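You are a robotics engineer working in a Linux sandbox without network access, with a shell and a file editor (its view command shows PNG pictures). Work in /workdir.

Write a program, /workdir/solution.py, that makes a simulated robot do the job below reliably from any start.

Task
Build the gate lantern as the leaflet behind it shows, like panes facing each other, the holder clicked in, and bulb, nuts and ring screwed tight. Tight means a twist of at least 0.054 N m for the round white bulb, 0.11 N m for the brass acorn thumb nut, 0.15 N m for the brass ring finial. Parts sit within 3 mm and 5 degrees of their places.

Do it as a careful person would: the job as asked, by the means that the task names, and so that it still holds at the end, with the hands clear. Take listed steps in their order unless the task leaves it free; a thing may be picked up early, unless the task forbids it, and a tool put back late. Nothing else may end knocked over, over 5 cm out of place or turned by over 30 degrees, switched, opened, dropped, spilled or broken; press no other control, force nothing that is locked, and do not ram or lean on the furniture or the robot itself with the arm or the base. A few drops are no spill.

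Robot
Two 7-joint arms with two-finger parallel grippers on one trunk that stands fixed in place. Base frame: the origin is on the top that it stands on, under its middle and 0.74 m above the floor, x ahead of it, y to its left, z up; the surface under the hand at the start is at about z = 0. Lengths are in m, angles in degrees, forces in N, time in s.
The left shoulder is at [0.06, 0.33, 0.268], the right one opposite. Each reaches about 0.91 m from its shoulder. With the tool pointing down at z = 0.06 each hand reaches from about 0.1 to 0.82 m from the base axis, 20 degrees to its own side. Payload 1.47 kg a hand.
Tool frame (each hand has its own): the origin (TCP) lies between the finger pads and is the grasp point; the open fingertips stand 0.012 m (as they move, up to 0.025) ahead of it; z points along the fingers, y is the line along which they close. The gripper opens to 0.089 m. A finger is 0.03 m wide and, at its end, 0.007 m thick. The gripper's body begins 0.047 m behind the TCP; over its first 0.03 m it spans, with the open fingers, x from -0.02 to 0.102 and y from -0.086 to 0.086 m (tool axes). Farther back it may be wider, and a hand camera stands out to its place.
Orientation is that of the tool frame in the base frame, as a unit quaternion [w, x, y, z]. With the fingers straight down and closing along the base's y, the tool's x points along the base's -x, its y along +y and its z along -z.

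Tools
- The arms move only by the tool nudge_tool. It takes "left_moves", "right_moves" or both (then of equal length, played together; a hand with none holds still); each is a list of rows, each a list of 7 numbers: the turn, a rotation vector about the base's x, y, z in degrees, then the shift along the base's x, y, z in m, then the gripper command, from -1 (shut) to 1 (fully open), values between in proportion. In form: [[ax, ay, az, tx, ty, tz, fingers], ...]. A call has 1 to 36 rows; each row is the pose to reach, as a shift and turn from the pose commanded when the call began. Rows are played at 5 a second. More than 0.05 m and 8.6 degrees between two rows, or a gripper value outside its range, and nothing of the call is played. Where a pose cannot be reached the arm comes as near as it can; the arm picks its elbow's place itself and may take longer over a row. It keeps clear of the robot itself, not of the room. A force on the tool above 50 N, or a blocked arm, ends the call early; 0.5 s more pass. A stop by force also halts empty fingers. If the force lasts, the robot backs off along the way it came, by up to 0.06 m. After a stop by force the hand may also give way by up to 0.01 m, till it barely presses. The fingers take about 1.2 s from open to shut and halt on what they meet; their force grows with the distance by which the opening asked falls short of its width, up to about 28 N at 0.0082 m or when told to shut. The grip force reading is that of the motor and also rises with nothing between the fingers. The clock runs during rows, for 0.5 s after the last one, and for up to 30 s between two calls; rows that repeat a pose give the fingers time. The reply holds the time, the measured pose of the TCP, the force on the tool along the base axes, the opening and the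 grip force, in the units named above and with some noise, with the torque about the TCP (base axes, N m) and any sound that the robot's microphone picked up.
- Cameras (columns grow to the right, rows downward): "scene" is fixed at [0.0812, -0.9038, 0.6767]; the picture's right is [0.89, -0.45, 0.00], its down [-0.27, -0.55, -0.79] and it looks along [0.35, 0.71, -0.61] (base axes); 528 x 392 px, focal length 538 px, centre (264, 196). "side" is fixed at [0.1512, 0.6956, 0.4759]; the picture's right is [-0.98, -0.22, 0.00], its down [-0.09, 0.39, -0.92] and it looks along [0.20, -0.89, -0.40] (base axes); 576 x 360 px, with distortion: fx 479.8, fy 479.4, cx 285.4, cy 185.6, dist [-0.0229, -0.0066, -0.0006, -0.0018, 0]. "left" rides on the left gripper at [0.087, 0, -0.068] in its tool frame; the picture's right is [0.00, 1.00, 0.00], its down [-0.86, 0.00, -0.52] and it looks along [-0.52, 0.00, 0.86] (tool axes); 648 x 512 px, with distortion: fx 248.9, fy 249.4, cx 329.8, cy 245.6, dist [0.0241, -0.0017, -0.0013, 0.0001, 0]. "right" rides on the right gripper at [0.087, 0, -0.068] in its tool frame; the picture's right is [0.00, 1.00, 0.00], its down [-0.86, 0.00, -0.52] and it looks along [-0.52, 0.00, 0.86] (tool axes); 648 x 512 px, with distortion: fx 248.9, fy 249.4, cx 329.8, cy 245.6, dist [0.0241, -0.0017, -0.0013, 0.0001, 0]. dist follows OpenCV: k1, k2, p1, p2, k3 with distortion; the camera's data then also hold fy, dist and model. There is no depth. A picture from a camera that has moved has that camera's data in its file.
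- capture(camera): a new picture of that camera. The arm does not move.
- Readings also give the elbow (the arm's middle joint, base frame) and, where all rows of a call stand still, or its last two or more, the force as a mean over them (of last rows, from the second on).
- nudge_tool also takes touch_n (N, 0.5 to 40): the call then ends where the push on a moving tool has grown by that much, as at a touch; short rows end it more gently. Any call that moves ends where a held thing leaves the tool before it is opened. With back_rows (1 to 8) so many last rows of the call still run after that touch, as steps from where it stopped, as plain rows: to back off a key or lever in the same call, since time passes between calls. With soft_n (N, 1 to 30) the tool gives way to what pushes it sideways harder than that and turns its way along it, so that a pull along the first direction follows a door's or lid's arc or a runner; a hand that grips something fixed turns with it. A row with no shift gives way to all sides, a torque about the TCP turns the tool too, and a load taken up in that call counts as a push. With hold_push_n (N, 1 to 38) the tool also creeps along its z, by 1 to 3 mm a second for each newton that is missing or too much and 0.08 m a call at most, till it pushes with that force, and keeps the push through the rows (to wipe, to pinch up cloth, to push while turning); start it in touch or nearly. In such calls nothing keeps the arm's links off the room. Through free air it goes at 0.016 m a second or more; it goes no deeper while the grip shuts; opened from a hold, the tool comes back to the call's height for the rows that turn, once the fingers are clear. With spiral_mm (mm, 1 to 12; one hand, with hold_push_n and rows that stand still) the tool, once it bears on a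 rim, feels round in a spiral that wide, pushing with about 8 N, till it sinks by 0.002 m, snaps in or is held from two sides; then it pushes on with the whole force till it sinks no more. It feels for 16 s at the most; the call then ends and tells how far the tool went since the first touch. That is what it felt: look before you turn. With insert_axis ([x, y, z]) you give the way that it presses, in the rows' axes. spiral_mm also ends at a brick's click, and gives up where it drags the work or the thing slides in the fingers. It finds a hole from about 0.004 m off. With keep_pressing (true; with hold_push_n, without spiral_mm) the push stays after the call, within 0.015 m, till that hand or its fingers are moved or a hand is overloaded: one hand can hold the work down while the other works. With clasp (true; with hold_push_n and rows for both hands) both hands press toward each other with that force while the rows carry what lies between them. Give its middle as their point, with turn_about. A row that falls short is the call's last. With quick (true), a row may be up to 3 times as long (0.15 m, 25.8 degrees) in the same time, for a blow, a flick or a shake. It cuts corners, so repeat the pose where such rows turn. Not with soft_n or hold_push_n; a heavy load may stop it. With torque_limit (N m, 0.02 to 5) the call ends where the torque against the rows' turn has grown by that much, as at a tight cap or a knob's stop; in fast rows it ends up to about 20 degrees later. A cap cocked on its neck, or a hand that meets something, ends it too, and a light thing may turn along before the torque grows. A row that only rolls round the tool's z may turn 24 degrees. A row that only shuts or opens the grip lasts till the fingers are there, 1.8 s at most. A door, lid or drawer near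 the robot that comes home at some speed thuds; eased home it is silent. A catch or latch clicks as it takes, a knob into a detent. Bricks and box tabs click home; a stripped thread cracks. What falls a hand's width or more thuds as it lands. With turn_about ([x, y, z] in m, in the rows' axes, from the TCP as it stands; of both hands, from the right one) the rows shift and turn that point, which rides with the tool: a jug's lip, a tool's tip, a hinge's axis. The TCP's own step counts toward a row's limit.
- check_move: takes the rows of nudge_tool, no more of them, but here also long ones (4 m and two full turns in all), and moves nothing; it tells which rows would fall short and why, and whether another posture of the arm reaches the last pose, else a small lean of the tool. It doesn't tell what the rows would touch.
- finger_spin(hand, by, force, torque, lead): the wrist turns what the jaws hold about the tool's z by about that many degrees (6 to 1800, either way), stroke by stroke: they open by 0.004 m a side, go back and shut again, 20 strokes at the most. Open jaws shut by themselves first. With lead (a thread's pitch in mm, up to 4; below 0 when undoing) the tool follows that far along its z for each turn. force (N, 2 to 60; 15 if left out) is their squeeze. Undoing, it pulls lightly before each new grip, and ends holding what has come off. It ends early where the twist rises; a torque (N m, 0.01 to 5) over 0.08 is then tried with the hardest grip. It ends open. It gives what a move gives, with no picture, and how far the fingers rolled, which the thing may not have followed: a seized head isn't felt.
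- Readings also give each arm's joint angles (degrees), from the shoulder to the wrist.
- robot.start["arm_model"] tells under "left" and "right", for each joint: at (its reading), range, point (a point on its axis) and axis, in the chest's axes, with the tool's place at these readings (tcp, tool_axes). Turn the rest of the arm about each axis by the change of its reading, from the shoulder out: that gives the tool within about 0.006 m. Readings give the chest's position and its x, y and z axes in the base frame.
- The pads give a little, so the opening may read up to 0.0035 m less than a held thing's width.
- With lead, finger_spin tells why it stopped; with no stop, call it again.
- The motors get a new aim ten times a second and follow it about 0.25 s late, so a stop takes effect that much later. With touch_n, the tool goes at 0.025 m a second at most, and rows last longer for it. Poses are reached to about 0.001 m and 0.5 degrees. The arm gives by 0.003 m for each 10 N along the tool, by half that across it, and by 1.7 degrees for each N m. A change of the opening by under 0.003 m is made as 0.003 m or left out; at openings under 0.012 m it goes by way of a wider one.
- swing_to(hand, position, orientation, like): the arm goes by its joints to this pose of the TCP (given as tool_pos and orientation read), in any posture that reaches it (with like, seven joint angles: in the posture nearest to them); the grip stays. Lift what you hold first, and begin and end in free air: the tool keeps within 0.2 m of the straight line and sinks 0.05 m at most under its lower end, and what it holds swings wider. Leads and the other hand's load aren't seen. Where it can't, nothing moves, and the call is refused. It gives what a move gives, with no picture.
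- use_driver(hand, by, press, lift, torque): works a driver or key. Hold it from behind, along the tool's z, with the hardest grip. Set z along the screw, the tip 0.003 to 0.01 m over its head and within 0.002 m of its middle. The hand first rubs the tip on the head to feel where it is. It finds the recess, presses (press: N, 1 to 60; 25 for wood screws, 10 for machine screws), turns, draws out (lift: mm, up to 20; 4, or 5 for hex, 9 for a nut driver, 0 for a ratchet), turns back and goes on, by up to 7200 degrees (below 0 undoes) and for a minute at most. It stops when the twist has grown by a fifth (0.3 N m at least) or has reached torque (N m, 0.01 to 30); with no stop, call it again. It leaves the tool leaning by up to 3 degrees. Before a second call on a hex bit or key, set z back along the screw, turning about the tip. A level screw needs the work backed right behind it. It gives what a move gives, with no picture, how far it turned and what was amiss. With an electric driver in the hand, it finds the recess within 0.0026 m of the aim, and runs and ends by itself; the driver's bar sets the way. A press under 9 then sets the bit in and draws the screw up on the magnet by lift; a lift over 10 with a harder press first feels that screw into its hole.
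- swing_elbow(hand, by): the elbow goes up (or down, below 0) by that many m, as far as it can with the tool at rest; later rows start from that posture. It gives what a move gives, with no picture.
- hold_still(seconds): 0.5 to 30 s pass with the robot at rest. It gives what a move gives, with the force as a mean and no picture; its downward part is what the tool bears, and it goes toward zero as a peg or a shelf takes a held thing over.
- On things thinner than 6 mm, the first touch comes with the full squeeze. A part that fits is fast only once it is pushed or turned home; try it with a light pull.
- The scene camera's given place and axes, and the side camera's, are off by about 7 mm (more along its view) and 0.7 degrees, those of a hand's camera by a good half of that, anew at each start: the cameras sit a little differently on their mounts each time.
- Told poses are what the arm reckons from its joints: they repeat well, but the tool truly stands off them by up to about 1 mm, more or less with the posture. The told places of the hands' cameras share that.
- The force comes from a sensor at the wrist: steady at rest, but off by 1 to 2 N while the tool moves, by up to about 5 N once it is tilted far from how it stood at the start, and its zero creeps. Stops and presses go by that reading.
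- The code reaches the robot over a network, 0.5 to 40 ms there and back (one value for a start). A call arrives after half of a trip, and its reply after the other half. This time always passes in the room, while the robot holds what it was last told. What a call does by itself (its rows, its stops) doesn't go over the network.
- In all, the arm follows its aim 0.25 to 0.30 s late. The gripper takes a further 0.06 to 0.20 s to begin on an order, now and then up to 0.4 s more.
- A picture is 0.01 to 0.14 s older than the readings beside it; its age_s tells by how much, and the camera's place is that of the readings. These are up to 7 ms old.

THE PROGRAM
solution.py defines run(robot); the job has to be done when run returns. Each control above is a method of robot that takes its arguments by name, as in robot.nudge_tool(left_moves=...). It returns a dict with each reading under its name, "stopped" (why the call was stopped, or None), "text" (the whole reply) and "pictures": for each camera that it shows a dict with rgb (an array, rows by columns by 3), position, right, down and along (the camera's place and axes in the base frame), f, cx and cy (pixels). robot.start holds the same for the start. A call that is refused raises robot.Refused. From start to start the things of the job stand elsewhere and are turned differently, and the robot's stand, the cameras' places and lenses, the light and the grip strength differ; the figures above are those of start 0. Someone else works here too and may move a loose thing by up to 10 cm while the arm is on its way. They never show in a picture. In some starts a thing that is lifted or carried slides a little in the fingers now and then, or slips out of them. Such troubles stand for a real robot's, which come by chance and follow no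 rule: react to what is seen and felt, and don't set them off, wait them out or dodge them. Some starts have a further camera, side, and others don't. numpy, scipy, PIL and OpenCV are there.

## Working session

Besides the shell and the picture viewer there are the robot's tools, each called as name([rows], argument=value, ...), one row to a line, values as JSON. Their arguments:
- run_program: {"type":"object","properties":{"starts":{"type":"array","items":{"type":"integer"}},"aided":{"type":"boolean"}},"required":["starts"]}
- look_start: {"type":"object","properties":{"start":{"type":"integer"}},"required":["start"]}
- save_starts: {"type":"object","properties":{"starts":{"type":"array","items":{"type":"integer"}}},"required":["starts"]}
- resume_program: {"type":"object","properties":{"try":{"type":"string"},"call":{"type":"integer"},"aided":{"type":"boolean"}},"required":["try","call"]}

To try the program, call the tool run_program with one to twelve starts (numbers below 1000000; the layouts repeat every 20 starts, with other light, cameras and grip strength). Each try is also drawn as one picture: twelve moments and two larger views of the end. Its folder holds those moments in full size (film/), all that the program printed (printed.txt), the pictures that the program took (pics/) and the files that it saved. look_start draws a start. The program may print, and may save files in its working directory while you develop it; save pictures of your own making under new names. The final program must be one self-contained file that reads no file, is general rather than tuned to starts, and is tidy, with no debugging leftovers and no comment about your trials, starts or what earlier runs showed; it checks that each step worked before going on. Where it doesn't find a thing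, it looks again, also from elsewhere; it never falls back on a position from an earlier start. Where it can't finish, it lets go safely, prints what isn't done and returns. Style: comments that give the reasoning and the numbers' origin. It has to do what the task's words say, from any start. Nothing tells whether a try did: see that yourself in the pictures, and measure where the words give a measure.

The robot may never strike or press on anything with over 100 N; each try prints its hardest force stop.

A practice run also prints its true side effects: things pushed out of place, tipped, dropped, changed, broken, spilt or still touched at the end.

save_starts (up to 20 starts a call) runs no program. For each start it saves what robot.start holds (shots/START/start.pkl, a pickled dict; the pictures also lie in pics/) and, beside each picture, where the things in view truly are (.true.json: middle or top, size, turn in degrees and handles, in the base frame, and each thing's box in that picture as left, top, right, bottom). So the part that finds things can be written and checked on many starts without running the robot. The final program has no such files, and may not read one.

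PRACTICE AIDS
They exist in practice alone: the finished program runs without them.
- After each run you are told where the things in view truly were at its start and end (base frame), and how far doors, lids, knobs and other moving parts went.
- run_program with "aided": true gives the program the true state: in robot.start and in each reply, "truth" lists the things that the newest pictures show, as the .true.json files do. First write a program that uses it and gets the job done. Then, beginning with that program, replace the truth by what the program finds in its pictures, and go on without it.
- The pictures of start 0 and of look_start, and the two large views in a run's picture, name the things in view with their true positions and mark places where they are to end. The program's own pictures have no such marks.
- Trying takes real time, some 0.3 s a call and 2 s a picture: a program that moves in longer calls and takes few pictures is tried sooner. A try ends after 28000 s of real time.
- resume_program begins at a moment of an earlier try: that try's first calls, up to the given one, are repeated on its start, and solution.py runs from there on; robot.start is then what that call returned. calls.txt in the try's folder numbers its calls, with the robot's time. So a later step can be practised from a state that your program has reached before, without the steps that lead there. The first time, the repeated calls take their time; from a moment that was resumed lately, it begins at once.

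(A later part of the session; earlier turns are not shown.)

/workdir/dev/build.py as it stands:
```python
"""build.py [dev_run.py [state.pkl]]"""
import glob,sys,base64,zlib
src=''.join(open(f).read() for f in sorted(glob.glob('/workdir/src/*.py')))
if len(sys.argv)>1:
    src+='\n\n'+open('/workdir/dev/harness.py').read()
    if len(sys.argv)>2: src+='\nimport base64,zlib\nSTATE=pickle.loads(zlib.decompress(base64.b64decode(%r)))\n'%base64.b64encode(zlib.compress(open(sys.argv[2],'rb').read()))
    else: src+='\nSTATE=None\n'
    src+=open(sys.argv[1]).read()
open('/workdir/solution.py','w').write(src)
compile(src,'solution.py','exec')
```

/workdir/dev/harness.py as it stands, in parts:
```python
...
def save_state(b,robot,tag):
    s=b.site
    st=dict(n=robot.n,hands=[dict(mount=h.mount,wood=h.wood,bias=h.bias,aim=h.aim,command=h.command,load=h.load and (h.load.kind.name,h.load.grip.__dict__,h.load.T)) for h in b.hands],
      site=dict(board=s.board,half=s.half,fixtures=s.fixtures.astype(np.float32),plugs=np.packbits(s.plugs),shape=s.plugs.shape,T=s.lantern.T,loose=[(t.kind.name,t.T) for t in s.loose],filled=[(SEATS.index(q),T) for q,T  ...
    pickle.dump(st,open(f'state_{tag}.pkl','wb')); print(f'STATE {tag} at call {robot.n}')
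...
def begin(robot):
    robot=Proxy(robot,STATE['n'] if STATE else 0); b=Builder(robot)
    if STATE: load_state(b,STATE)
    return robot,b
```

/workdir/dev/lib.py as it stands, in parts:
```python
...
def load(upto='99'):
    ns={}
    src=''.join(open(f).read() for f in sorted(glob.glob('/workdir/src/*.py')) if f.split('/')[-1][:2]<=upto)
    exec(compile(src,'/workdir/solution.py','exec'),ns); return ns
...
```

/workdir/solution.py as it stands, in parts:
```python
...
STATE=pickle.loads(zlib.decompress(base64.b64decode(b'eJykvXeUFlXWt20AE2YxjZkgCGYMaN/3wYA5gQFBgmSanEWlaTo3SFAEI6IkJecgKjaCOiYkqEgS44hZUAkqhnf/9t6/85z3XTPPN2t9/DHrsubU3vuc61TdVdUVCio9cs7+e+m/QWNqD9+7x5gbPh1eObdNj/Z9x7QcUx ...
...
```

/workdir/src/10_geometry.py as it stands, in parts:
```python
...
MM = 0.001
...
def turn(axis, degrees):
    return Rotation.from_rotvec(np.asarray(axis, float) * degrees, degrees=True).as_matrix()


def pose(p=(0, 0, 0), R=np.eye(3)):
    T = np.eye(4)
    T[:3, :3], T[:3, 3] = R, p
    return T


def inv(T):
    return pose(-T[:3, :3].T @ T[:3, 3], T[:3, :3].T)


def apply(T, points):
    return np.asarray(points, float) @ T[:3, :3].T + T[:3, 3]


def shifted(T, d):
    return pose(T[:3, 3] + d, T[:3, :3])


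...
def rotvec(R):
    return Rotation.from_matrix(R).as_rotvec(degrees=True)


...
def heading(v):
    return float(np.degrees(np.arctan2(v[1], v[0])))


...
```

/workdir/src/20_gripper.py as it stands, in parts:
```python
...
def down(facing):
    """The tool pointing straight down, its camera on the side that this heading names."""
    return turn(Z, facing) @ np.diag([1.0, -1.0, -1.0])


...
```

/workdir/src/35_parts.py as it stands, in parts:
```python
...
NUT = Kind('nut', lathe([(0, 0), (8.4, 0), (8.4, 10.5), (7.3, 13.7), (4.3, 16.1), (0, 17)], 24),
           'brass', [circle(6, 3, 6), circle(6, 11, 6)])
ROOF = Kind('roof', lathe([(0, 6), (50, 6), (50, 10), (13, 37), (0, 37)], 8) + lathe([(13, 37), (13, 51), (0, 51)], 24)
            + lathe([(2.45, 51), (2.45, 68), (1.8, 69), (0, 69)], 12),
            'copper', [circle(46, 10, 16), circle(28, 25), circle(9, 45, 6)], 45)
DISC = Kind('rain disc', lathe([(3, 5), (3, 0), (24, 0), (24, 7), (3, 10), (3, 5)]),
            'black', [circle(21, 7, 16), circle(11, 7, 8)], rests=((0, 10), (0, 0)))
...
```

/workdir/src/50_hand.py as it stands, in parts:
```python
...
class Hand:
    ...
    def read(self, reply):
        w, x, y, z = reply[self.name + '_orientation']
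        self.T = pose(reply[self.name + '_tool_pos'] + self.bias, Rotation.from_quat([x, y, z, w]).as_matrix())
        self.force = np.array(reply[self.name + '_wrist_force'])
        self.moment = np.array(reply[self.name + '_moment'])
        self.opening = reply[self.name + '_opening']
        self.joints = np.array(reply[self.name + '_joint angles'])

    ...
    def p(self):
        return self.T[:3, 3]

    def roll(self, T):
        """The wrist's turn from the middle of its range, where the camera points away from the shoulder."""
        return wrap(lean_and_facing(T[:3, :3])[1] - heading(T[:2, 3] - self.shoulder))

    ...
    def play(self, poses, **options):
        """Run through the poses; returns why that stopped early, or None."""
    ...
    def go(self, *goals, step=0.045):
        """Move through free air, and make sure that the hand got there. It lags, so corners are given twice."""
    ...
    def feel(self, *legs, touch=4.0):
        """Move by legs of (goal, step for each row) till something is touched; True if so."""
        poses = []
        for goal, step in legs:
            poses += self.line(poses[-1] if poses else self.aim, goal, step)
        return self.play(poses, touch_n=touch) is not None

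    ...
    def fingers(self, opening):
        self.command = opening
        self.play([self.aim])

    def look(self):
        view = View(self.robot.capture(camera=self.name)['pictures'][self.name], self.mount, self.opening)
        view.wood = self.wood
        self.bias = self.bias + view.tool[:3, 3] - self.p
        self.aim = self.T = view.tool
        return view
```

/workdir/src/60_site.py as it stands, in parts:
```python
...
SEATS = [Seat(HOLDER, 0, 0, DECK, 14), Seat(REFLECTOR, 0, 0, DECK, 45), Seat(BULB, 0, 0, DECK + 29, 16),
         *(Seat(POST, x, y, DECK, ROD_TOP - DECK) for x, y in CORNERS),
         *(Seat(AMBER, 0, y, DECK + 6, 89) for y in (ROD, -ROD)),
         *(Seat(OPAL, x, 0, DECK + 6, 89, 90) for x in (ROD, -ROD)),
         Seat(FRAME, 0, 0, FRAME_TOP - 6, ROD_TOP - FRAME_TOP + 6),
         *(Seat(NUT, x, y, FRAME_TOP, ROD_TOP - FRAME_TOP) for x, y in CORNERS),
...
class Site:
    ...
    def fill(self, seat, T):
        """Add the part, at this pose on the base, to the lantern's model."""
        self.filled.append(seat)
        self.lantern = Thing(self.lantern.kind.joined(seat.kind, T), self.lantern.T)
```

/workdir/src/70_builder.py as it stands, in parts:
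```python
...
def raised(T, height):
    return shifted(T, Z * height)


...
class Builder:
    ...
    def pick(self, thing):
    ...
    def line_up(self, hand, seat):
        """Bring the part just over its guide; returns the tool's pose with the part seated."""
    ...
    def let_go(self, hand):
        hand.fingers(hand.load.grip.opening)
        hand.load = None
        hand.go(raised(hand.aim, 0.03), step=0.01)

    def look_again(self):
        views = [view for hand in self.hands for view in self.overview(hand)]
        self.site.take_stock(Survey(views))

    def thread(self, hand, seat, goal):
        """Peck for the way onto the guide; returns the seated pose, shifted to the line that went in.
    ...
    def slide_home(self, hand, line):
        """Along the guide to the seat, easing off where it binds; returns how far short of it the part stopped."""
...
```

View /workdir/runs/015_start9/film.png

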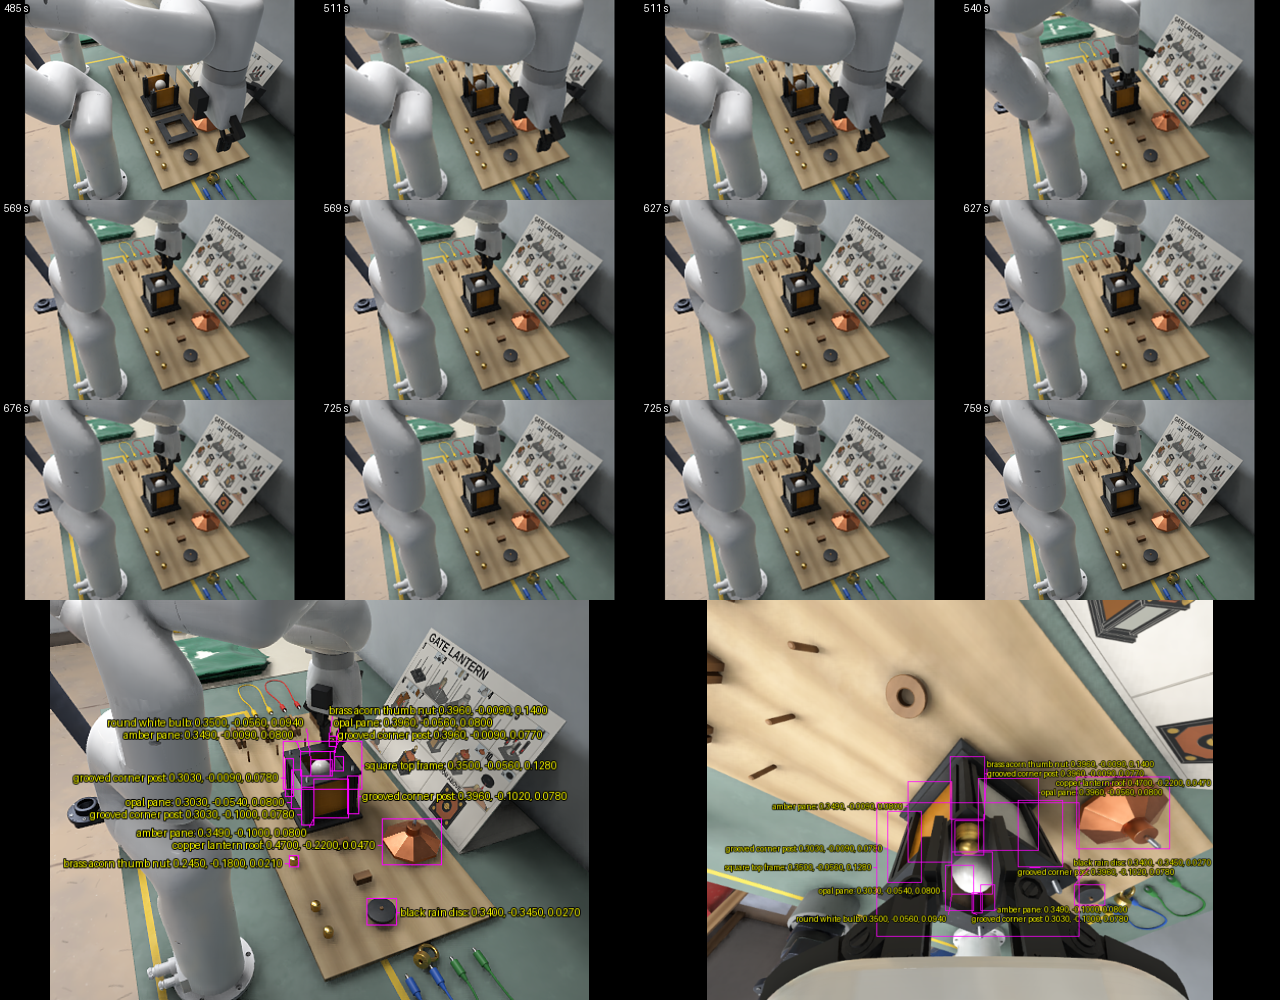

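```bash
cd /workdir; cat > dev/r2.py <<'EOF'
def get(b,kind):
    for k in range(2):
        try: return b.pick([t for t in b.site.loose if t.kind is kind][0])
        except Trouble as e: print('TROUBLE',e); b.look_again()
def run(robot):
    STATE['n']=293
    robot,b=begin(robot); hand=b.hands[0]; hand.aim=hand.T; hand.command=0.026; hand.load=None
    hand.go(raised(hand.aim,0.03)); b.site.fill(SEATS[12],SEATS[12].T); save_state(b,robot,'12_done')
    seat=SEATS[14]; hand=get(b,NUT)
    az=heading(b.site.lantern.T[:2,3]+seat.T[:2,3]-hand.shoulder)
    b.facing_for=lambda hand,seat: min((seat.T@pose(R=turn(Z,y)) for y in range(0,360,3)),key=lambda T:abs(hand.roll(b.site.lantern.T@T@inv(hand.load.T))-140))
    place,goal=b.line_up(hand,seat); save_state(b,robot,'14_over')
    axis=apply(b.site.lantern.T,place[:3,3])
    def where(): print('AT',((hand.p-[*axis[:2],goal[2,3]])/MM).round(1),round(hand.roll(hand.T),1),hand.joints[6],hand.moment,hand.force)
    hand.feel((goal,0.001),touch=3); where(); h=hand.p[2]-goal[2,3]
    def at(roll,h): return pose([*axis[:2],goal[2,3]+h],down(az+roll))
    for k in range(10):
        if k:
            hand.fingers(0.025); hand.play([at(r,h) for r in np.linspace(hand.roll(hand.aim),140,13)[1:]])
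            if k in (1,4,7): hand.look()
            hand.fingers(0.0135); where()
        stop=hand.play([at(r,h-(140-r)/360*MM-(2*MM if k==0 else 0)) for r in np.linspace(140,-140,13)[1:]],torque_limit=0.05); where(); h-=0.78*MM
        if stop: break
    save_state(b,robot,'14_snug')
    r=hand.roll(hand.T)
    hand.fingers(0.025); hand.play([at(r,h) for r in np.linspace(r,60,13)[1:]]); hand.fingers(0); r=60; hand.play([at(r,h)]*3); where()
    for k in range(25):
        r-=3; hand.play([at(r,h)]*3); where()
        if abs(hand.moment[2])>0.2: break
    hand.fingers(0.025); where(); hand.go(raised(hand.aim,0.03)); hand.look(); b.site.fill(seat,place); hand.load=None; save_state(b,robot,'14_done')
EOF
python dev/build.py dev/r2.py runs/015_start9/state_nut_on.pkl
```

```text
(no output)
```

resume_program(try="015_start9", call=293)

```text
start 9: the program crashed; ended at 779 s after 14 calls; force stops 0; side effects: la nut0 is still touched; picture: runs/016_start9/film.png
truly, at the start (base frame, m): silver cone reflector middle [0.347, 0.06, 0.032], turned -76.0 degrees; grooved corner post middle [0.255, 0.155, 0.06], turned -90.0 degrees; amber pane middle [0.255, 0.245, 0.056], turned -90.0 degrees; grooved corner post middle [0.325, 0.155, 0.06], turned -90.0 degrees; opal pane middle [0.325, 0.245, 0.056], turned -90.0 degrees; grooved corner post middle [0.395, 0.155, 0.06], turned -90.0 degrees; amber pane middle [0.395, 0.245, 0.056], turned -90.0 degrees; grooved corner post middle [0.465, 0.155, 0.06], turned -90.0 degrees; opal pane middle [0.465, 0.245, 0.056], turned -90.0 degrees; square top frame middle [0.345, -0.22, 0.031], turned -90.0 degrees; copper lantern roof middle [0.47, -0.22, 0.047], turned -90.0 degrees; black rain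 disc middle [0.34, -0.345, 0.027], turned -90.0 degrees; ivory lamp holder middle [0.255, 0.07, 0.035], turned -90.0 degrees; round white bulb middle [0.415, 0.075, 0.049], turned -90.0 degrees; brass acorn thumb nut middle [0.245, -0.18, 0.021], turned -90.0 degrees; brass acorn thumb nut middle [0.245, -0.235, 0.021], turned -90.0 degrees
truly, at the end (base frame, m): silver cone reflector middle [0.35, -0.055, 0.05], turned -88.0 degrees; grooved corner post middle [0.303, -0.1, 0.078], turned 180.0 degrees; amber pane middle [0.349, -0.009, 0.08], turned 0.0 degrees; grooved corner post middle [0.303, -0.009, 0.078], turned 180.0 degrees; opal pane middle [0.303, -0.054, 0.08], turned -90.0 degrees; grooved corner post middle [0.396, -0.102, 0.078], turned -93.0 degrees; amber pane middle [0.349, -0.1, 0.08], turned -1.0 degrees; grooved corner post middle [0.396, -0.009, 0.077], turned 180.0 degrees; opal pane middle [0.396, -0.056, 0.08], turned -90.0 degrees; square top frame middle [0.35, -0.056, 0.128], turned -90.0 degrees; copper lantern roof middle [0.47, -0.22, 0.047], turned -90.0 degrees; black rain disc middle [0.34, -0.345, 0.027], turned -90.0 degrees; ivory lamp holder middle [0.35, -0.055, 0.053], turned -126.0 degrees; round white bulb middle [0.35, -0.056, 0.094], turned -88.0 degrees; brass acorn thumb nut middle [0.304, -0.101, 0.147], turned 78.0 degrees; brass acorn thumb nut middle [0.396, -0.009, 0.14], turned 74.0 degrees
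 [-0.3 -1.  -0. ] 0.0 0.48
   [297] t=764.4 nudge r 3  p=[245.4, -179.8, 65.2] F=[0.4, 0.6, 0.3] Mz=0.01 w=28.8/0.0 
   [298] t=766.1 nudge r 6 {'touch_n': 4.0} p=[245.2, -179.4, 39.2] F=[0.4, 0.6, 0.4] Mz=0.01 w=28.8/0.0 
   [299] t=767.2 nudge r 1  p=[245.2, -179.4, 39.1] F=[0.3, 0.7, 0.3] Mz=0.01 w=16.7/25.0 
   [300] t=768.6 nudge r 4  p=[245.3, -179.8, 69.1] F=[0.5, 0.6, 0.0] Mz=0.0 w=16.7/24.9 
   [301] t=774.5 nudge r 27  p=[304.8, -100.2, 179.7] F=[0.2, 0.8, 0.2] Mz=0.0 w=16.7/24.8 
   [302] capture right
  load [-0.53  0.19 -0.14] [-0.   -0.11  0.  ] 0.72
  lantern [349.72 -54.9   11.58] [ 0.01  0.04 -0.44] 0.72
   [303] t=775.6 nudge r 1  p=[302.3, -101.1, 171.1] F=[0.2, 0.4, -0.1] Mz=0.0 w=16.7/24.5 
   [304] capture right
  load [-0.01  0.04 -0.07] [-0.01 -0.09  0.  ] 0.64
  lantern [350.   -54.16  11.66] [-0.01  0.03 -0.62] 0.73
   [305] t=776.7 nudge r 1  p=[302.9, -100.1, 172.9] F=[0.3, 0.5, 0.3] Mz=0.0 w=16.7/24.8 
STATE 14_over at call 305
   [306] t=779.2 nudge r 15 {'touch_n': 3} p=[303.2, -100.5, 165.2] F=[0.5, 0.2, 0.5] Mz=0.01 w=16.7/24.6 stopped in row 10: TOUCH
AT [ 0.3 -0.1  7.3] 139.4 -133.5 [-0.13  0.01  0.01] [0.5 0.2 0.5]
Traceback (most recent call last):
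  File "solution.py", line 719, in call
    self.reply = getattr(self.robot, tool)(**arguments)
                 ~~~~~~~~~~~~~~~~~~~~~~~~~^^^^^^^^^^^^^
  File "solution.py", line 1112, in f
    rep=getattr(s.r,name)(**kw)
Refused: row 1 steps farther than a row can; nothing moved

During handling of the above exception, another exception occurred:

Traceback (most recent call last):
  File "solution.py", line 1178, in run
    stop=hand.play([at(r,h-(140-r)/360*MM-(2*MM if k==0 else 0)) for r in np.linspace(140,-140,13)[1:]],torque_limit=0.05); where(); h-=0.78*MM
  File "solution.py", line 748, in play
    reply = self.call('nudge_tool', **{self.name + '_moves': self.rows(part)}, **options)
  File "solution.py", line 721, in call
    raise Trouble(f'{tool} was refused: {refusal}')
<run_path>.Trouble: nudge_tool was refused: row 1 steps farther than a row can; nothing moved
```

```bash
cd /workdir; grep -v -e '^   \[' runs/016_start9/printed.txt | cut -c1-220; grep -e torque_limit runs/016_start9/printed.txt | cut -c1-320 | tail -3
```

```text
STATE 12_done at call 294
  grip right 6.0 -24 0.029
  seen [-0.3 -1.  -0. ] 0.0 0.48
  load [-0.53  0.19 -0.14] [-0.   -0.11  0.  ] 0.72
  lantern [349.72 -54.9   11.58] [ 0.01  0.04 -0.44] 0.72
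  load [-0.01  0.04 -0.07] [-0.01 -0.09  0.  ] 0.64
  lantern [350.   -54.16  11.66] [-0.01  0.03 -0.62] 0.73
STATE 14_over at call 305
AT [ 0.3 -0.1  7.3] 139.4 -133.5 [-0.13  0.01  0.01] [0.5 0.2 0.5]
Traceback (most recent call last):
  File "solution.py", line 719, in call
    self.reply = getattr(self.robot, tool)(**arguments)
                 ~~~~~~~~~~~~~~~~~~~~~~~~~^^^^^^^^^^^^^
  File "solution.py", line 1112, in f
    rep=getattr(s.r,name)(**kw)
Refused: row 1 steps farther than a row can; nothing moved

During handling of the above exception, another exception occurred:

Traceback (most recent call last):
  File "solution.py", line 1178, in run
    stop=hand.play([at(r,h-(140-r)/360*MM-(2*MM if k==0 else 0)) for r in np.linspace(140,-140,13)[1:]],torque_limit=0.05); where(); h-=0.78*MM
  File "solution.py", line 748, in play
    reply = self.call('nudge_tool', **{self.name + '_moves': self.rows(part)}, **options)
  File "solution.py", line 721, in call
    raise Trouble(f'{tool} was refused: {refusal}')
<run_path>.Trouble: nudge_tool was refused: row 1 steps farther than a row can; nothing moved
    stop=hand.play([at(r,h-(140-r)/360*MM-(2*MM if k==0 else 0)) for r in np.linspace(140,-140,13)[1:]],torque_limit=0.05); where(); h-=0.78*MM
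```

```bash
cd /workdir; python - <<'EOF'
s=open('dev/r2.py').read()
i=s.index("    for k in range(10):")
s=s[:i]+'''    def rolls(T,by,sink=0):
        n=int(np.ceil(abs(by)/23.5)); return [T@pose(Z*sink*i/n,turn(Z,by*i/n)) for i in range(1,n+1)]
    for sink in (0.003,0.0008,0):
        try: hand.play(rolls(hand.aim,23,sink/12)); print('OK sink',sink); break
        except Trouble as e: print(e)
    for k in range(10):
        if k:
            hand.command=0.025; r=hand.roll(hand.aim); T=at(r,h); hand.play([hand.aim,T]+rolls(T,r-140))
            if k in (1,4,7): hand.look()
            hand.play([at(140,h)]); hand.fingers(0.0135); where()
        else: hand.play([at(hand.roll(hand.aim),h-2*MM)])
        stop=hand.play(rolls(hand.aim,hand.roll(hand.aim)+140,sink/4),torque_limit=0.05); where(); h-=0.78*MM
        if stop: break
    save_state(b,robot,'14_snug')
    r=hand.roll(hand.T)
    hand.fingers(0.025); hand.go(at(60,h)); hand.fingers(0); r=60; hand.play([at(r,h)]*3); where()
    for k in range(25):
        r-=3; hand.play([at(r,h)]*3); where()
        if abs(hand.moment[2])>0.2: break
    hand.fingers(0.025); where(); hand.go(raised(hand.aim,0.03)); hand.look(); b.site.fill(seat,place); hand.load=None; save_state(b,robot,'14_done')
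'''
open('dev/r2.py','w').write(s)
EOF
python dev/build.py dev/r2.py runs/015_start9/state_nut_on.pkl
```

```text
(no output)
```

resume_program(try="015_start9", call=293)

```text
start 9: the program ran to its end; ended at 842 s after 57 calls; force stops 0; side effects: none; picture: runs/017_start9/film.png
truly, at the start (base frame, m): silver cone reflector middle [0.347, 0.06, 0.032], turned -76.0 degrees; grooved corner post middle [0.255, 0.155, 0.06], turned -90.0 degrees; amber pane middle [0.255, 0.245, 0.056], turned -90.0 degrees; grooved corner post middle [0.325, 0.155, 0.06], turned -90.0 degrees; opal pane middle [0.325, 0.245, 0.056], turned -90.0 degrees; grooved corner post middle [0.395, 0.155, 0.06], turned -90.0 degrees; amber pane middle [0.395, 0.245, 0.056], turned -90.0 degrees; grooved corner post middle [0.465, 0.155, 0.06], turned -90.0 degrees; opal pane middle [0.465, 0.245, 0.056], turned -90.0 degrees; square top frame middle [0.345, -0.22, 0.031], turned -90.0 degrees; copper lantern roof middle [0.47, -0.22, 0.047], turned -90.0 degrees; black rain disc middle [0.34, -0.345, 0.027], turned -90.0 degrees; ivory lamp holder middle [0.255, 0.07, 0.035], turned -90.0 degrees; round white bulb middle [0.415, 0.075, 0.049], turned -90.0 degrees; brass acorn thumb nut middle [0.245, -0.18, 0.021], turned -90.0 degrees; brass acorn thumb nut middle [0.245, -0.235, 0.021], turned -90.0 degrees
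truly, at the end (base frame, m): silver cone reflector middle [0.35, -0.056, 0.05], turned -88.0 degrees; grooved corner post middle [0.303, -0.1, 0.078], turned 180.0 degrees; amber pane middle [0.349, -0.009, 0.08], turned 0.0 degrees; grooved corner post middle [0.303, -0.009, 0.078], turned 180.0 degrees; opal pane middle [0.302, -0.054, 0.08], turned -90.0 degrees; grooved corner post middle [0.395, -0.102, 0.078], turned -93.0 degrees; amber pane middle [0.348, -0.1, 0.08], turned -1.0 degrees; grooved corner post middle [0.395, -0.01, 0.077], turned 180.0 degrees; opal pane middle [0.395, -0.056, 0.08], turned -90.0 degrees; square top frame middle [0.35, -0.056, 0.128], turned -91.0 degrees; copper lantern roof middle [0.47, -0.22, 0.047], turned -90.0 degrees; black rain disc middle [0.34, -0.345, 0.027], turned -90.0 degrees; round white bulb middle [0.349, -0.056, 0.094], turned -89.0 degrees; brass acorn thumb nut middle [0.303, -0.101, 0.142], turned -77.0 degrees; brass acorn thumb nut middle [0.396, -0.009, 0.14], turned 74.0 degrees; brass acorn thumb nut middle [0.245, -0.29, 0.021], turned -90.0 degrees
[0.5 0.3 4.4] 26.9 -28.4 [-0.07  0.07  0.  ] [0.3 0.5 0.5]
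   [334] t=825.3 nudge r 3  p=[303.3, -100.3, 162.1] F=[0.6, 0.3, 0.5] Mz=0.02 w=16.7/25.4 
AT [0.5 0.3 4.4] 23.8 -25.5 [-0.1   0.05  0.02] [0.6 0.3 0.5]
   [335] t=826.4 nudge r 3  p=[303.3, -100.3, 162.1] F=[0.6, 0.3, 0.6] Mz=0.0 w=16.7/25.1 
AT [0.5 0.3 4.4] 20.7 -22.6 [-0.09  0.07  0.  ] [0.6 0.3 0.6]
   [336] t=827.6 nudge r 3  p=[303.4, -100.3, 162.1] F=[0.4, 0.7, 0.3] Mz=0.01 w=16.7/25.2 
AT [0.6 0.3 4.4] 17.7 -20.0 [-0.1   0.08  0.01] [0.4 0.7 0.3]
   [337] t=828.7 nudge r 3  p=[303.4, -100.3, 162.1] F=[0.7, 0.3, 0.4] Mz=0.02 w=16.7/25.0 
AT [0.6 0.3 4.4] 14.5 -16.8 [-0.09  0.09  0.02] [0.7 0.3 0.4]
   [338] t=829.9 nudge r 3  p=[303.4, -100.3, 162.1] F=[0.6, 0.3, 0.2] Mz=0.0 w=16.7/24.5 
AT [0.6 0.3 4.4] 11.7 -14.3 [-0.08  0.07  0.  ] [0.6 0.3 0.2]
   [339] t=831.0 nudge r 3  p=[303.4, -100.3, 162.1] F=[0.5, 0.8, 0.3] Mz=0.02 w=16.7/24.9 
AT [0.6 0.3 4.4] 8.8 -11.5 [-0.12  0.09  0.02] [0.5 0.8 0.3]
   [340] t=832.1 nudge r 3  p=[303.4, -100.3, 162.1] F=[0.3, 0.6, 0.4] Mz=0.0 w=16.7/25.0 
AT [0.6 0.3 4.4] 5.7 -8.7 [-0.08  0.08  0.  ] [0.3 0.6 0.4]
   [341] t=833.3 nudge r 3  p=[303.5, -100.4, 162.0] F=[0.6, 0.2, 0.2] Mz=0.0 w=16.7/25.2 
AT [0.7 0.2 4.3] 2.6 -5.7 [-0.08  0.08  0.  ] [0.6 0.2 0.2]
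   [342] t=834.4 nudge r 3  p=[303.5, -100.4, 162.0] F=[0.5, 0.2, 0.3] Mz=0.0 w=16.7/25.0 
AT [0.7 0.2 4.3] -0.2 -3.0 [-0.08  0.06  0.  ] [0.5 0.2 0.3]
   [343] t=835.5 nudge r 3  p=[303.5, -100.5, 162.0] F=[0.2, 0.5, 0.3] Mz=0.0 w=16.7/25.2 
AT [0.7 0.1 4.3] -3.2 -0.2 [-0.09  0.06  0.  ] [0.2 0.5 0.3]
   [344] t=836.7 nudge r 3  p=[303.5, -100.5, 162.0] F=[3.2, -0.7, 0.3] Mz=0.01 w=16.7/24.7 
AT [0.7 0.1 4.3] -6.5 2.9 [-0.09  0.06  0.01] [ 3.2 -0.7  0.3]
   [345] t=837.8 nudge r 3  p=[303.5, -100.5, 162.0] F=[0.7, 0.1, 0.4] Mz=0.02 w=16.7/24.6 
AT [0.7 0.1 4.3] -9.3 5.4 [-0.06  0.1   0.02] [0.7 0.1 0.4]
   [346] t=838.9 nudge r 3  p=[303.5, -100.5, 162.0] F=[2.7, -0.4, 0.0] Mz=0.01 w=16.7/25.2 
AT [0.7 0.1 4.3] -12.5 8.3 [-0.06  0.04  0.01] [ 2.7 -0.4  0. ]
   [347] t=840.1 nudge r 3  p=[303.5, -100.6, 162.0] F=[0.4, 0.3, 0.5] Mz=0.0 w=16.7/24.8 
AT [ 0.7 -0.   4.3] -15.1 10.8 [-0.04  0.09  0.  ] [0.4 0.3 0.5]
   [348] t=841.5 nudge r 1  p=[302.8, -100.2, 162.5] F=[0.2, 0.5, 0.1] Mz=0.0 w=24.9/0.0 
AT [0.  0.4 4.8] -15.2 10.8 [-0.08  0.04  0.  ] [0.2 0.5 0.1]
   [349] t=842.3 nudge r 1  p=[302.5, -101.3, 192.5] F=[0.4, 0.5, 0.3] Mz=-0.01 w=24.9/0.2 
   [350] capture right
STATE 14_done at call 350
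```

```bash
cd /workdir; grep -v -e '^   \[' runs/017_start9/printed.txt | cut -c1-220; grep -e torque_limit runs/017_start9/printed.txt | cut -c1-320 | tail -3
```

```text
STATE 12_done at call 294
  grip right 6.0 -24 0.029
  seen [-0.4 -0.8 -0. ] 0.0 0.46
  load [-1.25  0.21 -0.24] [-0.01 -0.14  0.  ] 0.68
  lantern [349.84 -54.83  11.65] [ 0.01  0.05 -0.35] 0.69
  load [-0.1   0.02 -0.09] [ 0.02 -0.09  0.  ] 0.6
  lantern [349.62 -54.77  11.74] [ 0.    0.01 -0.7 ] 0.69
STATE 14_over at call 305
AT [-0.5 -0.1  7. ] 138.9 -132.8 [-0.09  0.04  0.01] [1.  0.  0.5]
OK sink 0.003
AT [ 0.5 -1.2  4.2] -140.1 128.0 [-0.21 -0.03  0.01] [ 5.1 -3.6  1.6]
AT [ 0.  -0.1  6.7] 139.6 -133.6 [-0.1   0.06  0.  ] [0.2 1.4 0.1]
AT [0.6 0.4 6.2] -140.7 128.2 [-0.03  0.02  0.01] [1.3 2.5 0.2]
AT [ 0.1 -0.3  6.1] 139.3 -133.5 [-0.08  0.06  0.  ] [0.3 0.4 0.4]
AT [ 0.2 -0.   5.5] -122.5 111.5 [-0.08  0.08 -0.01] [0.4 0.8 0.2]
STATE 14_snug at call 318
AT [0.2 0.3 4.5] 59.4 -59.0 [-0.1   0.05 -0.01] [1.3 0.7 0.4]
AT [0.3 0.3 4.5] 56.8 -56.5 [-0.08  0.08  0.01] [0.8 0.3 0.4]
AT [0.3 0.3 4.5] 53.8 -53.6 [-0.11  0.09  0.  ] [0.6 0.5 0.4]
AT [0.3 0.3 4.4] 50.4 -50.6 [-0.07  0.06  0.  ] [0.2 0.6 0.6]
AT [0.3 0.3 4.4] 47.8 -48.0 [-0.09  0.08  0.01] [0.5 0.6 0.5]
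AT [0.4 0.3 4.4] 44.7 -45.2 [-0.12  0.04  0.  ] [0.5 0.4 0.3]
AT [0.4 0.3 4.4] 41.7 -42.4 [-0.09  0.02  0.01] [0.1 0.5 0.4]
AT [0.4 0.3 4.4] 38.8 -39.6 [-0.09  0.06  0.  ] [0.3 0.7 0.3]
AT [0.4 0.3 4.4] 35.5 -36.6 [-0.1   0.06  0.02] [0.5 0.5 0.3]
AT [0.4 0.3 4.4] 32.7 -33.9 [-0.12  0.09  0.  ] [0.7 0.5 0.6]
AT [0.5 0.3 4.4] 29.8 -31.1 [-0.11  0.04  0.01] [0.1 0.8 0.5]
AT [0.5 0.3 4.4] 26.9 -28.4 [-0.07  0.07  0.  ] [0.3 0.5 0.5]
AT [0.5 0.3 4.4] 23.8 -25.5 [-0.1   0.05  0.02] [0.6 0.3 0.5]
AT [0.5 0.3 4.4] 20.7 -22.6 [-0.09  0.07  0.  ] [0.6 0.3 0.6]
AT [0.6 0.3 4.4] 17.7 -20.0 [-0.1   0.08  0.01] [0.4 0.7 0.3]
AT [0.6 0.3 4.4] 14.5 -16.8 [-0.09  0.09  0.02] [0.7 0.3 0.4]
AT [0.6 0.3 4.4] 11.7 -14.3 [-0.08  0.07  0.  ] [0.6 0.3 0.2]
AT [0.6 0.3 4.4] 8.8 -11.5 [-0.12  0.09  0.02] [0.5 0.8 0.3]
AT [0.6 0.3 4.4] 5.7 -8.7 [-0.08  0.08  0.  ] [0.3 0.6 0.4]
AT [0.7 0.2 4.3] 2.6 -5.7 [-0.08  0.08  0.  ] [0.6 0.2 0.2]
AT [0.7 0.2 4.3] -0.2 -3.0 [-0.08  0.06  0.  ] [0.5 0.2 0.3]
AT [0.7 0.1 4.3] -3.2 -0.2 [-0.09  0.06  0.  ] [0.2 0.5 0.3]
AT [0.7 0.1 4.3] -6.5 2.9 [-0.09  0.06  0.01] [ 3.2 -0.7  0.3]
AT [0.7 0.1 4.3] -9.3 5.4 [-0.06  0.1   0.02] [0.7 0.1 0.4]
AT [0.7 0.1 4.3] -12.5 8.3 [-0.06  0.04  0.01] [ 2.7 -0.4  0. ]
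AT [ 0.7 -0.   4.3] -15.1 10.8 [-0.04  0.09  0.  ] [0.4 0.3 0.5]
AT [0.  0.4 4.8] -15.2 10.8 [-0.08  0.04  0.  ] [0.2 0.5 0.1]
STATE 14_done at call 350
   [309] t=783.7 nudge r 11 {'torque_limit': 0.05} p=[303.0, -101.7, 162.5] F=[5.1, -3.6, 1.6] Mz=0.01 w=16.7/24.7 
   [314] t=793.9 nudge r 12 {'torque_limit': 0.05} p=[303.4, -100.2, 163.9] F=[1.3, 2.5, 0.2] Mz=0.01 w=16.7/6.2 
   [318] t=803.1 nudge r 12 {'torque_limit': 0.05} p=[303.0, -100.6, 163.2] F=[0.4, 0.8, 0.2] Mz=-0.01 w=16.7/7.6 stopped in row 12: the torque grew by the amount asked; the commanded pose is now the measured one
```

```bash
cd /workdir; python - <<'EOF'
s=open('dev/r2.py').read()
i=s.index("    for sink in (0.003")
s=s[:i]+'''    G=inv(hand.load.T); P=hand.T@hand.load.T
    hand.play([pose(P[:3,3]-Z*(2+i/35*0.8)*MM,turn(Z,-8*i)@P[:3,:3])@G for i in range(36)],torque_limit=0.09); where(); h=hand.p[2]-goal[2,3]
    for k in range(10):
        hand.command=0.025; r=hand.roll(hand.aim); T=at(r,h); hand.play([hand.aim,T]+rolls(T,r-140))
        hand.look()
        hand.play([at(140,h)]); hand.fingers(0); where()
        stop=hand.play([hand.aim@pose(Z*0.8*MM*i/24,turn(Z,280*i/24)) for i in range(1,25)],torque_limit=0.09); where(); h=hand.p[2]-goal[2,3]
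        if stop: break
    hand.play([hand.aim]*3); where()
    r=hand.roll(hand.T)
    hand.fingers(0.025); hand.go(at(r+50,h)); hand.fingers(0); hand.play([hand.aim]*3); where()
    for k in range(14):
        hand.play([hand.aim@pose(R=turn(Z,3))]*3); where()
        if abs(hand.moment[2])>0.24: break
    hand.fingers(0.025); where(); hand.go(raised(hand.aim,0.03)); hand.look(); b.site.fill(seat,place); hand.load=None; save_state(b,robot,'14_done')
    del b.facing_for
    seat=SEATS[16]; hand=get(b,ROOF); hand.look(); place,goal=b.line_up(hand,seat); save_state(b,robot,'16_over')
    def where(): print('AT',(goal[:3,:3].T@(hand.p-goal[:3,3])*[1,1,-1]/MM).round(1),rotvec(hand.T[:3,:3]@goal[:3,:3].T).round(1),hand.moment)
    for dx,dy,yaw in ((0,0,45),(0,0,10),(3,0,0),(0,1.5,0),(0,0,0)):
        line=shifted(goal,goal[:3,:3]@(dx,dy,0)*MM)@pose(R=turn(Z,yaw))
        hand.go(raised(hand.aim,goal[2,3]+0.02-hand.p[2]),raised(line,0.02)); hand.feel((raised(line,-0.005),0.0015),touch=3); where()
    b.let_go(hand); hand.look(); b.site.fill(seat,place); save_state(b,robot,'16_done')
    seat=SEATS[17]; hand=get(b,DISC); place,goal=b.line_up(hand,seat); save_state(b,robot,'17_over')
    b.slide_home(hand,b.thread(hand,seat,goal)); b.let_go(hand); hand.look(); b.site.fill(seat,place); save_state(b,robot,'17_done')
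'''
s=s.replace("hand.feel((goal,0.001),touch=3); where(); h=","hand.feel((goal,0.001),touch=3); where(); h=")
open('dev/r2.py','w').write(s)
EOF
python dev/build.py dev/r2.py runs/015_start9/state_nut_on.pkl
```

```text
(no output)
```

resume_program(try="015_start9", call=293)

```text
start 9: the program ran to its end; ended at 962 s after 115 calls; force stops 0; side effects: none; picture: runs/018_start9/film.png
truly, at the start (base frame, m): silver cone reflector middle [0.347, 0.06, 0.032], turned -76.0 degrees; grooved corner post middle [0.255, 0.155, 0.06], turned -90.0 degrees; amber pane middle [0.255, 0.245, 0.056], turned -90.0 degrees; grooved corner post middle [0.325, 0.155, 0.06], turned -90.0 degrees; opal pane middle [0.325, 0.245, 0.056], turned -90.0 degrees; grooved corner post middle [0.395, 0.155, 0.06], turned -90.0 degrees; amber pane middle [0.395, 0.245, 0.056], turned -90.0 degrees; grooved corner post middle [0.465, 0.155, 0.06], turned -90.0 degrees; opal pane middle [0.465, 0.245, 0.056], turned -90.0 degrees; square top frame middle [0.345, -0.22, 0.031], turned -90.0 degrees; copper lantern roof middle [0.47, -0.22, 0.047], turned -90.0 degrees; black rain disc middle [0.34, -0.345, 0.027], turned -90.0 degrees; ivory lamp holder middle [0.255, 0.07, 0.035], turned -90.0 degrees; round white bulb middle [0.415, 0.075, 0.049], turned -90.0 degrees; brass acorn thumb nut middle [0.245, -0.18, 0.021], turned -90.0 degrees; brass acorn thumb nut middle [0.245, -0.235, 0.021], turned -90.0 degrees
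truly, at the end (base frame, m): grooved corner post middle [0.303, -0.1, 0.077], turned 180.0 degrees; grooved corner post middle [0.303, -0.009, 0.077], turned 180.0 degrees; opal pane middle [0.303, -0.054, 0.08], turned -90.0 degrees; grooved corner post middle [0.396, -0.102, 0.077], turned -93.0 degrees; amber pane middle [0.349, -0.1, 0.08], turned -1.0 degrees; grooved corner post middle [0.396, -0.009, 0.077], turned 180.0 degrees; square top frame middle [0.35, -0.056, 0.128], turned -90.0 degrees; copper lantern roof middle [0.35, -0.054, 0.165], turned -45.0 degrees; black rain disc middle [0.35, -0.055, 0.188], turned -61.0 degrees; brass acorn thumb nut middle [0.304, -0.101, 0.14], turned 74.0 degrees; brass acorn thumb nut middle [0.396, -0.009, 0.14], turned 74.0 degrees; brass acorn thumb nut middle [0.245, -0.29, 0.021], turned -90.0 degrees; brass acorn thumb nut middle [0.245, -0.345, 0.021], turned -90.0 degrees; brass ring finial middle [0.377, -0.434, 0.009], turned 116.0 degrees; cast lantern base middle [0.35, -0.055, 0.076], turned -90.0 degrees; lantern kit board middle [0.37, -0.055, 0.021], turned -90.0 degrees
5/0.1 
   [387] capture right
STATE 16_done at call 387
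  grip right 6.0 3 0.06
   [388] t=934.1 nudge r 14  p=[339.4, -344.7, 65.3] F=[0.2, 0.6, 0.5] Mz=0.0 w=60.5/0.0 
   [389] capture right
  seen [-0.5 -0.4  0. ] 0.0 0.6
   [390] t=935.3 nudge r 3  p=[339.8, -344.7, 64.9] F=[0.2, 0.5, 0.5] Mz=0.01 w=60.5/0.0 
   [391] t=936.6 nudge r 4 {'touch_n': 4.0} p=[339.3, -344.2, 45.7] F=[0.3, 0.4, 0.4] Mz=0.0 w=60.5/0.0 
   [392] t=938.5 nudge r 1  p=[339.3, -344.2, 45.8] F=[0.2, 0.4, 0.5] Mz=0.01 w=48.0/21.6 
   [393] t=939.9 nudge r 4  p=[339.7, -344.3, 76.4] F=[0.1, 0.8, 0.4] Mz=-0.02 w=48.0/22.0 
  place score 6.0
   [394] t=943.2 nudge r 14  p=[350.4, -54.4, 229.9] F=[0.2, 0.6, 0.2] Mz=0.01 w=48.0/21.9 
   [395] capture right
  load [-0.38  0.13 -0.33] [-0.09 -0.78  0.  ] 0.66
  lantern [350.26 -54.99  11.7 ] [ 0.01 -0.01 -0.26] 0.54
   [396] t=944.3 nudge r 1  p=[350.7, -55.4, 223.9] F=[0.6, 0.5, 0.4] Mz=0.0 w=48.0/21.9 
STATE 17_over at call 396
   [397] t=945.5 nudge r 12 {'touch_n': 3} p=[350.7, -55.4, 223.9] F=[0.4, 0.2, 0.8] Mz=0.01 w=48.0/21.4 stopped in row 3: TOUCH
  peck [0.8 0.5] short 23.8 entry 18.0
   [398] t=946.6 nudge r 3  p=[349.1, -55.8, 226.4] F=[0.5, 0.5, -0.2] Mz=0.0 w=48.0/21.9 
   [399] t=948.6 nudge r 16 {'touch_n': 3} p=[349.3, -55.9, 221.9] F=[0.5, 0.6, 0.0] Mz=0.0 w=48.0/22.0 stopped in row 7: TOUCH
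  peck [-0.6  0.3] short 21.8 entry 18.0
   [400] t=949.7 nudge r 3  p=[349.8, -54.6, 225.3] F=[0.4, 0.5, 0.1] Mz=0.0 w=48.0/22.1 
   [401] t=951.3 nudge r 14 {'touch_n': 3} p=[349.8, -55.0, 222.5] F=[0.4, 0.7, -0.1] Mz=0.0 w=48.0/21.3 stopped in row 5: TOUCH
  peck [ 0.2 -0.2] short 22.4 entry 18.0
   [402] t=952.5 nudge r 3  p=[348.9, -54.1, 225.9] F=[0.3, 0.6, 0.1] Mz=0.01 w=48.0/22.0 
   [403] t=956.0 nudge r 15 {'touch_n': 3} p=[348.5, -54.6, 211.0] F=[0.4, 0.4, 0.1] Mz=0.01 w=48.0/21.4 
  peck [-0.8 -1.2] short 10.9 entry 18.0
   [404] t=957.9 nudge r 12 {'touch_n': 6} p=[349.2, -54.3, 206.5] F=[0.0, 0.3, 0.8] Mz=0.02 w=48.0/21.2 stopped in row 7: TOUCH
  short 6.4 [0.  0.3 0.8] [-0.06  0.07  0.02] [0.6 0.2 6.4]
   [405] t=959.2 nudge r 9 {'touch_n': 6} p=[349.3, -54.5, 206.4] F=[-0.1, 0.6, 0.8] Mz=0.01 w=48.0/21.8 stopped in row 4: TOUCH
  short 6.3 [-0.1  0.6  0.8] [-0.06  0.03  0.01] [ 0.7 -0.   6.3]
   [406] t=960.4 nudge r 1  p=[348.5, -54.5, 206.7] F=[0.5, 0.4, 0.5] Mz=0.01 w=60.1/0.1 
   [407] t=961.5 nudge r 3  p=[348.3, -54.6, 236.5] F=[0.1, 0.6, 0.4] Mz=0.0 w=60.1/0.2 
   [408] capture right
STATE 17_done at call 408
```

```bash
cd /workdir; grep -v -e '^   \[' runs/018_start9/printed.txt | cut -c1-220; grep -e torque_limit runs/018_start9/printed.txt | cut -c1-320 | tail -2
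```

```text
STATE 12_done at call 294
  grip right 6.0 -24 0.029
  seen [-0.2 -0.8 -0. ] -0.0 0.47
  load [-0.68  0.22 -0.14] [-0.02 -0.09  0.  ] 0.7
  lantern [349.73 -54.9   11.63] [ 0.01  0.04 -0.42] 0.7
  load [-0.09  0.02 -0.06] [ 0.02 -0.09  0.  ] 0.62
  lantern [350.39 -54.92  11.66] [-0.01  0.02 -0.56] 0.71
STATE 14_over at call 305
AT [-0.1  0.4  5.4] 138.9 -133.1 [-0.12  0.05  0.01] [0.5 0.6 0.4]
AT [ 0.7 -0.6  4.8] -140.8 128.9 [-0.15  0.13  0.02] [-2.  -1.2  5.4]
AT [-0.5  0.3  5.2] 139.4 -133.3 [-0.11  0.05  0.01] [0.2 0.4 0.3]
AT [-0.  -0.2  4.7] -140.6 128.3 [-0.08  0.05 -0.01] [0.4 0.3 0.5]
AT [0.3 0.3 4.5] 139.4 -133.6 [-0.1   0.06  0.  ] [ 0.2 -0.6  0.2]
AT [0.2 0.2 4. ] -140.5 127.9 [-0.12  0.06 -0.01] [0.5 0.8 0.4]
AT [0.1 0.2 4.1] 139.7 -133.9 [-0.08  0.08  0.01] [1.6 3.2 0.5]
AT [0.5 0.  3.6] -140.6 128.6 [-0.09  0.07 -0.02] [0.7 0.7 0.5]
AT [-0.1  0.4  3.6] 139.7 -133.6 [-0.06  0.05  0.01] [0.3 0.7 0.5]
AT [-0.1  0.1  3. ] -140.8 128.5 [-0.05  0.08 -0.02] [0.6 0.3 0.3]
AT [-0.2  0.4  3.1] 139.5 -133.4 [-0.06  0.14  0.  ] [0.7 1.9 0.4]
AT [0.2 0.  2.6] -140.4 128.2 [-0.1   0.05 -0.02] [0.  0.4 0.6]
AT [0.2 0.6 2.7] 139.6 -133.4 [-0.03  0.07 -0.01] [0.3 1.9 0.2]
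AT [0.5 0.2 2.1] -140.2 128.7 [-0.08  0.1   0.02] [0.8 0.7 0.3]
AT [-0.2  0.4  1.8] 139.8 -133.3 [-0.06  0.09 -0.01] [0.5 1.6 0.5]
AT [0.3 0.3 1.5] -50.6 45.2 [-0.05  0.09 -0.06] [0.3 1.  0.6]
AT [0.3 0.3 1.5] -50.6 45.1 [-0.09  0.07 -0.04] [0.1 0.6 0.7]
AT [0.3 0.2 1.1] -0.3 -2.1 [-0.12  0.03 -0.01] [0.4 0.3 0.4]
AT [0.4 0.3 1.1] -3.1 0.6 [-0.1   0.09  0.01] [0.9 0.7 0.2]
AT [0.4 0.3 1.1] -6.3 3.6 [-0.15  0.06  0.03] [0.7 0.8 0.1]
AT [0.4 0.3 1.1] -9.3 6.4 [-0.07  0.02  0.03] [-0.3  0.6  0.7]
AT [0.4 0.3 1.1] -12.4 9.2 [-0.15  0.07  0.07] [0.5 0.7 0.4]
AT [0.4 0.3 1.1] -15.1 11.9 [-0.1   0.05  0.03] [ 0.5 -0.2  0.6]
AT [0.3 0.3 1.1] -18.3 14.8 [-0.1   0.05  0.03] [0.2 0.6 0.5]
AT [0.4 0.3 1.1] -21.3 17.7 [-0.11  0.08  0.08] [0.4 1.  0.2]
AT [0.4 0.3 1.1] -24.3 20.5 [-0.05  0.07  0.05] [0.3 0.3 0.6]
AT [0.4 0.4 1.1] -27.5 23.4 [-0.09  0.03  0.05] [0.2 0.1 0.6]
AT [0.4 0.4 1. ] -30.3 26.0 [-0.07  0.06  0.03] [0.  0.6 0.7]
AT [0.4 0.4 1. ] -33.4 28.9 [-0.05  0.1   0.02] [0.6 0.6 0.4]
AT [0.2 0.3 1. ] -36.5 31.8 [-0.05  0.03  0.04] [1.5 2.9 0.2]
AT [0.2 0.4 1. ] -39.4 34.7 [-0.06  0.07  0.04] [0.3 1.2 0.5]
AT [0.2 0.4 1. ] -42.1 37.2 [0.   0.06 0.03] [0.5 0.6 0.3]
AT [0.2 0.4 1. ] -42.4 37.4 [-0.04  0.04  0.01] [0.2 0.3 0.2]
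STATE 14_done at call 364
  grip right 6.0 -16 0.038000000000000006
  seen [2.1 0.5 0. ] 0.5 0.42
  place score 6.0
  load [ 0.31  0.46 -0.34] [-0.18  0.38 -0.04] 0.38
  lantern [350.14 -54.78  11.9 ] [ 0.02 -0.01 -0.27] 0.67
STATE 16_over at call 374
AT [-0.1 -0.   1.9] [ -0.3   0.1 -45. ] [-0.08  0.04  0.  ]
AT [-0.1  0.3  2.8] [-0.  -0.1 -9.9] [-0.08  0.06  0.01]
AT [ 3.1 -0.4  2.5] [-0.  -0.1 -0.4] [-0.07  0.04  0.01]
AT [-0.2  1.7  2.6] [ 0.  -0.2  0.1] [-0.08  0.04  0.01]
AT [ 0.2 -0.2  2.3] [ 0.  -0.2  0.1] [-0.09  0.07  0.  ]
STATE 16_done at call 387
  grip right 6.0 3 0.06
  seen [-0.5 -0.4  0. ] 0.0 0.6
  place score 6.0
  load [-0.38  0.13 -0.33] [-0.09 -0.78  0.  ] 0.66
  lantern [350.26 -54.99  11.7 ] [ 0.01 -0.01 -0.26] 0.54
STATE 17_over at call 396
  peck [0.8 0.5] short 23.8 entry 18.0
  peck [-0.6  0.3] short 21.8 entry 18.0
  peck [ 0.2 -0.2] short 22.4 entry 18.0
  peck [-0.8 -1.2] short 10.9 entry 18.0
  short 6.4 [0.  0.3 0.8] [-0.06  0.07  0.02] [0.6 0.2 6.4]
  short 6.3 [-0.1  0.6  0.8] [-0.06  0.03  0.01] [ 0.7 -0.   6.3]
STATE 17_done at call 408
   [337] t=856.0 nudge r 24 {'torque_limit': 0.09} p=[303.6, -101.0, 160.2] F=[0.8, 0.7, 0.3] Mz=0.02 w=16.7/25.2 
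   [342] t=866.0 nudge r 24 {'torque_limit': 0.09} p=[303.6, -100.7, 159.6] F=[0.3, 1.0, 0.6] Mz=-0.06 w=16.7/25.0 stopped in row 17: the torque grew by the amount asked; the commanded pose is now the measured one
```

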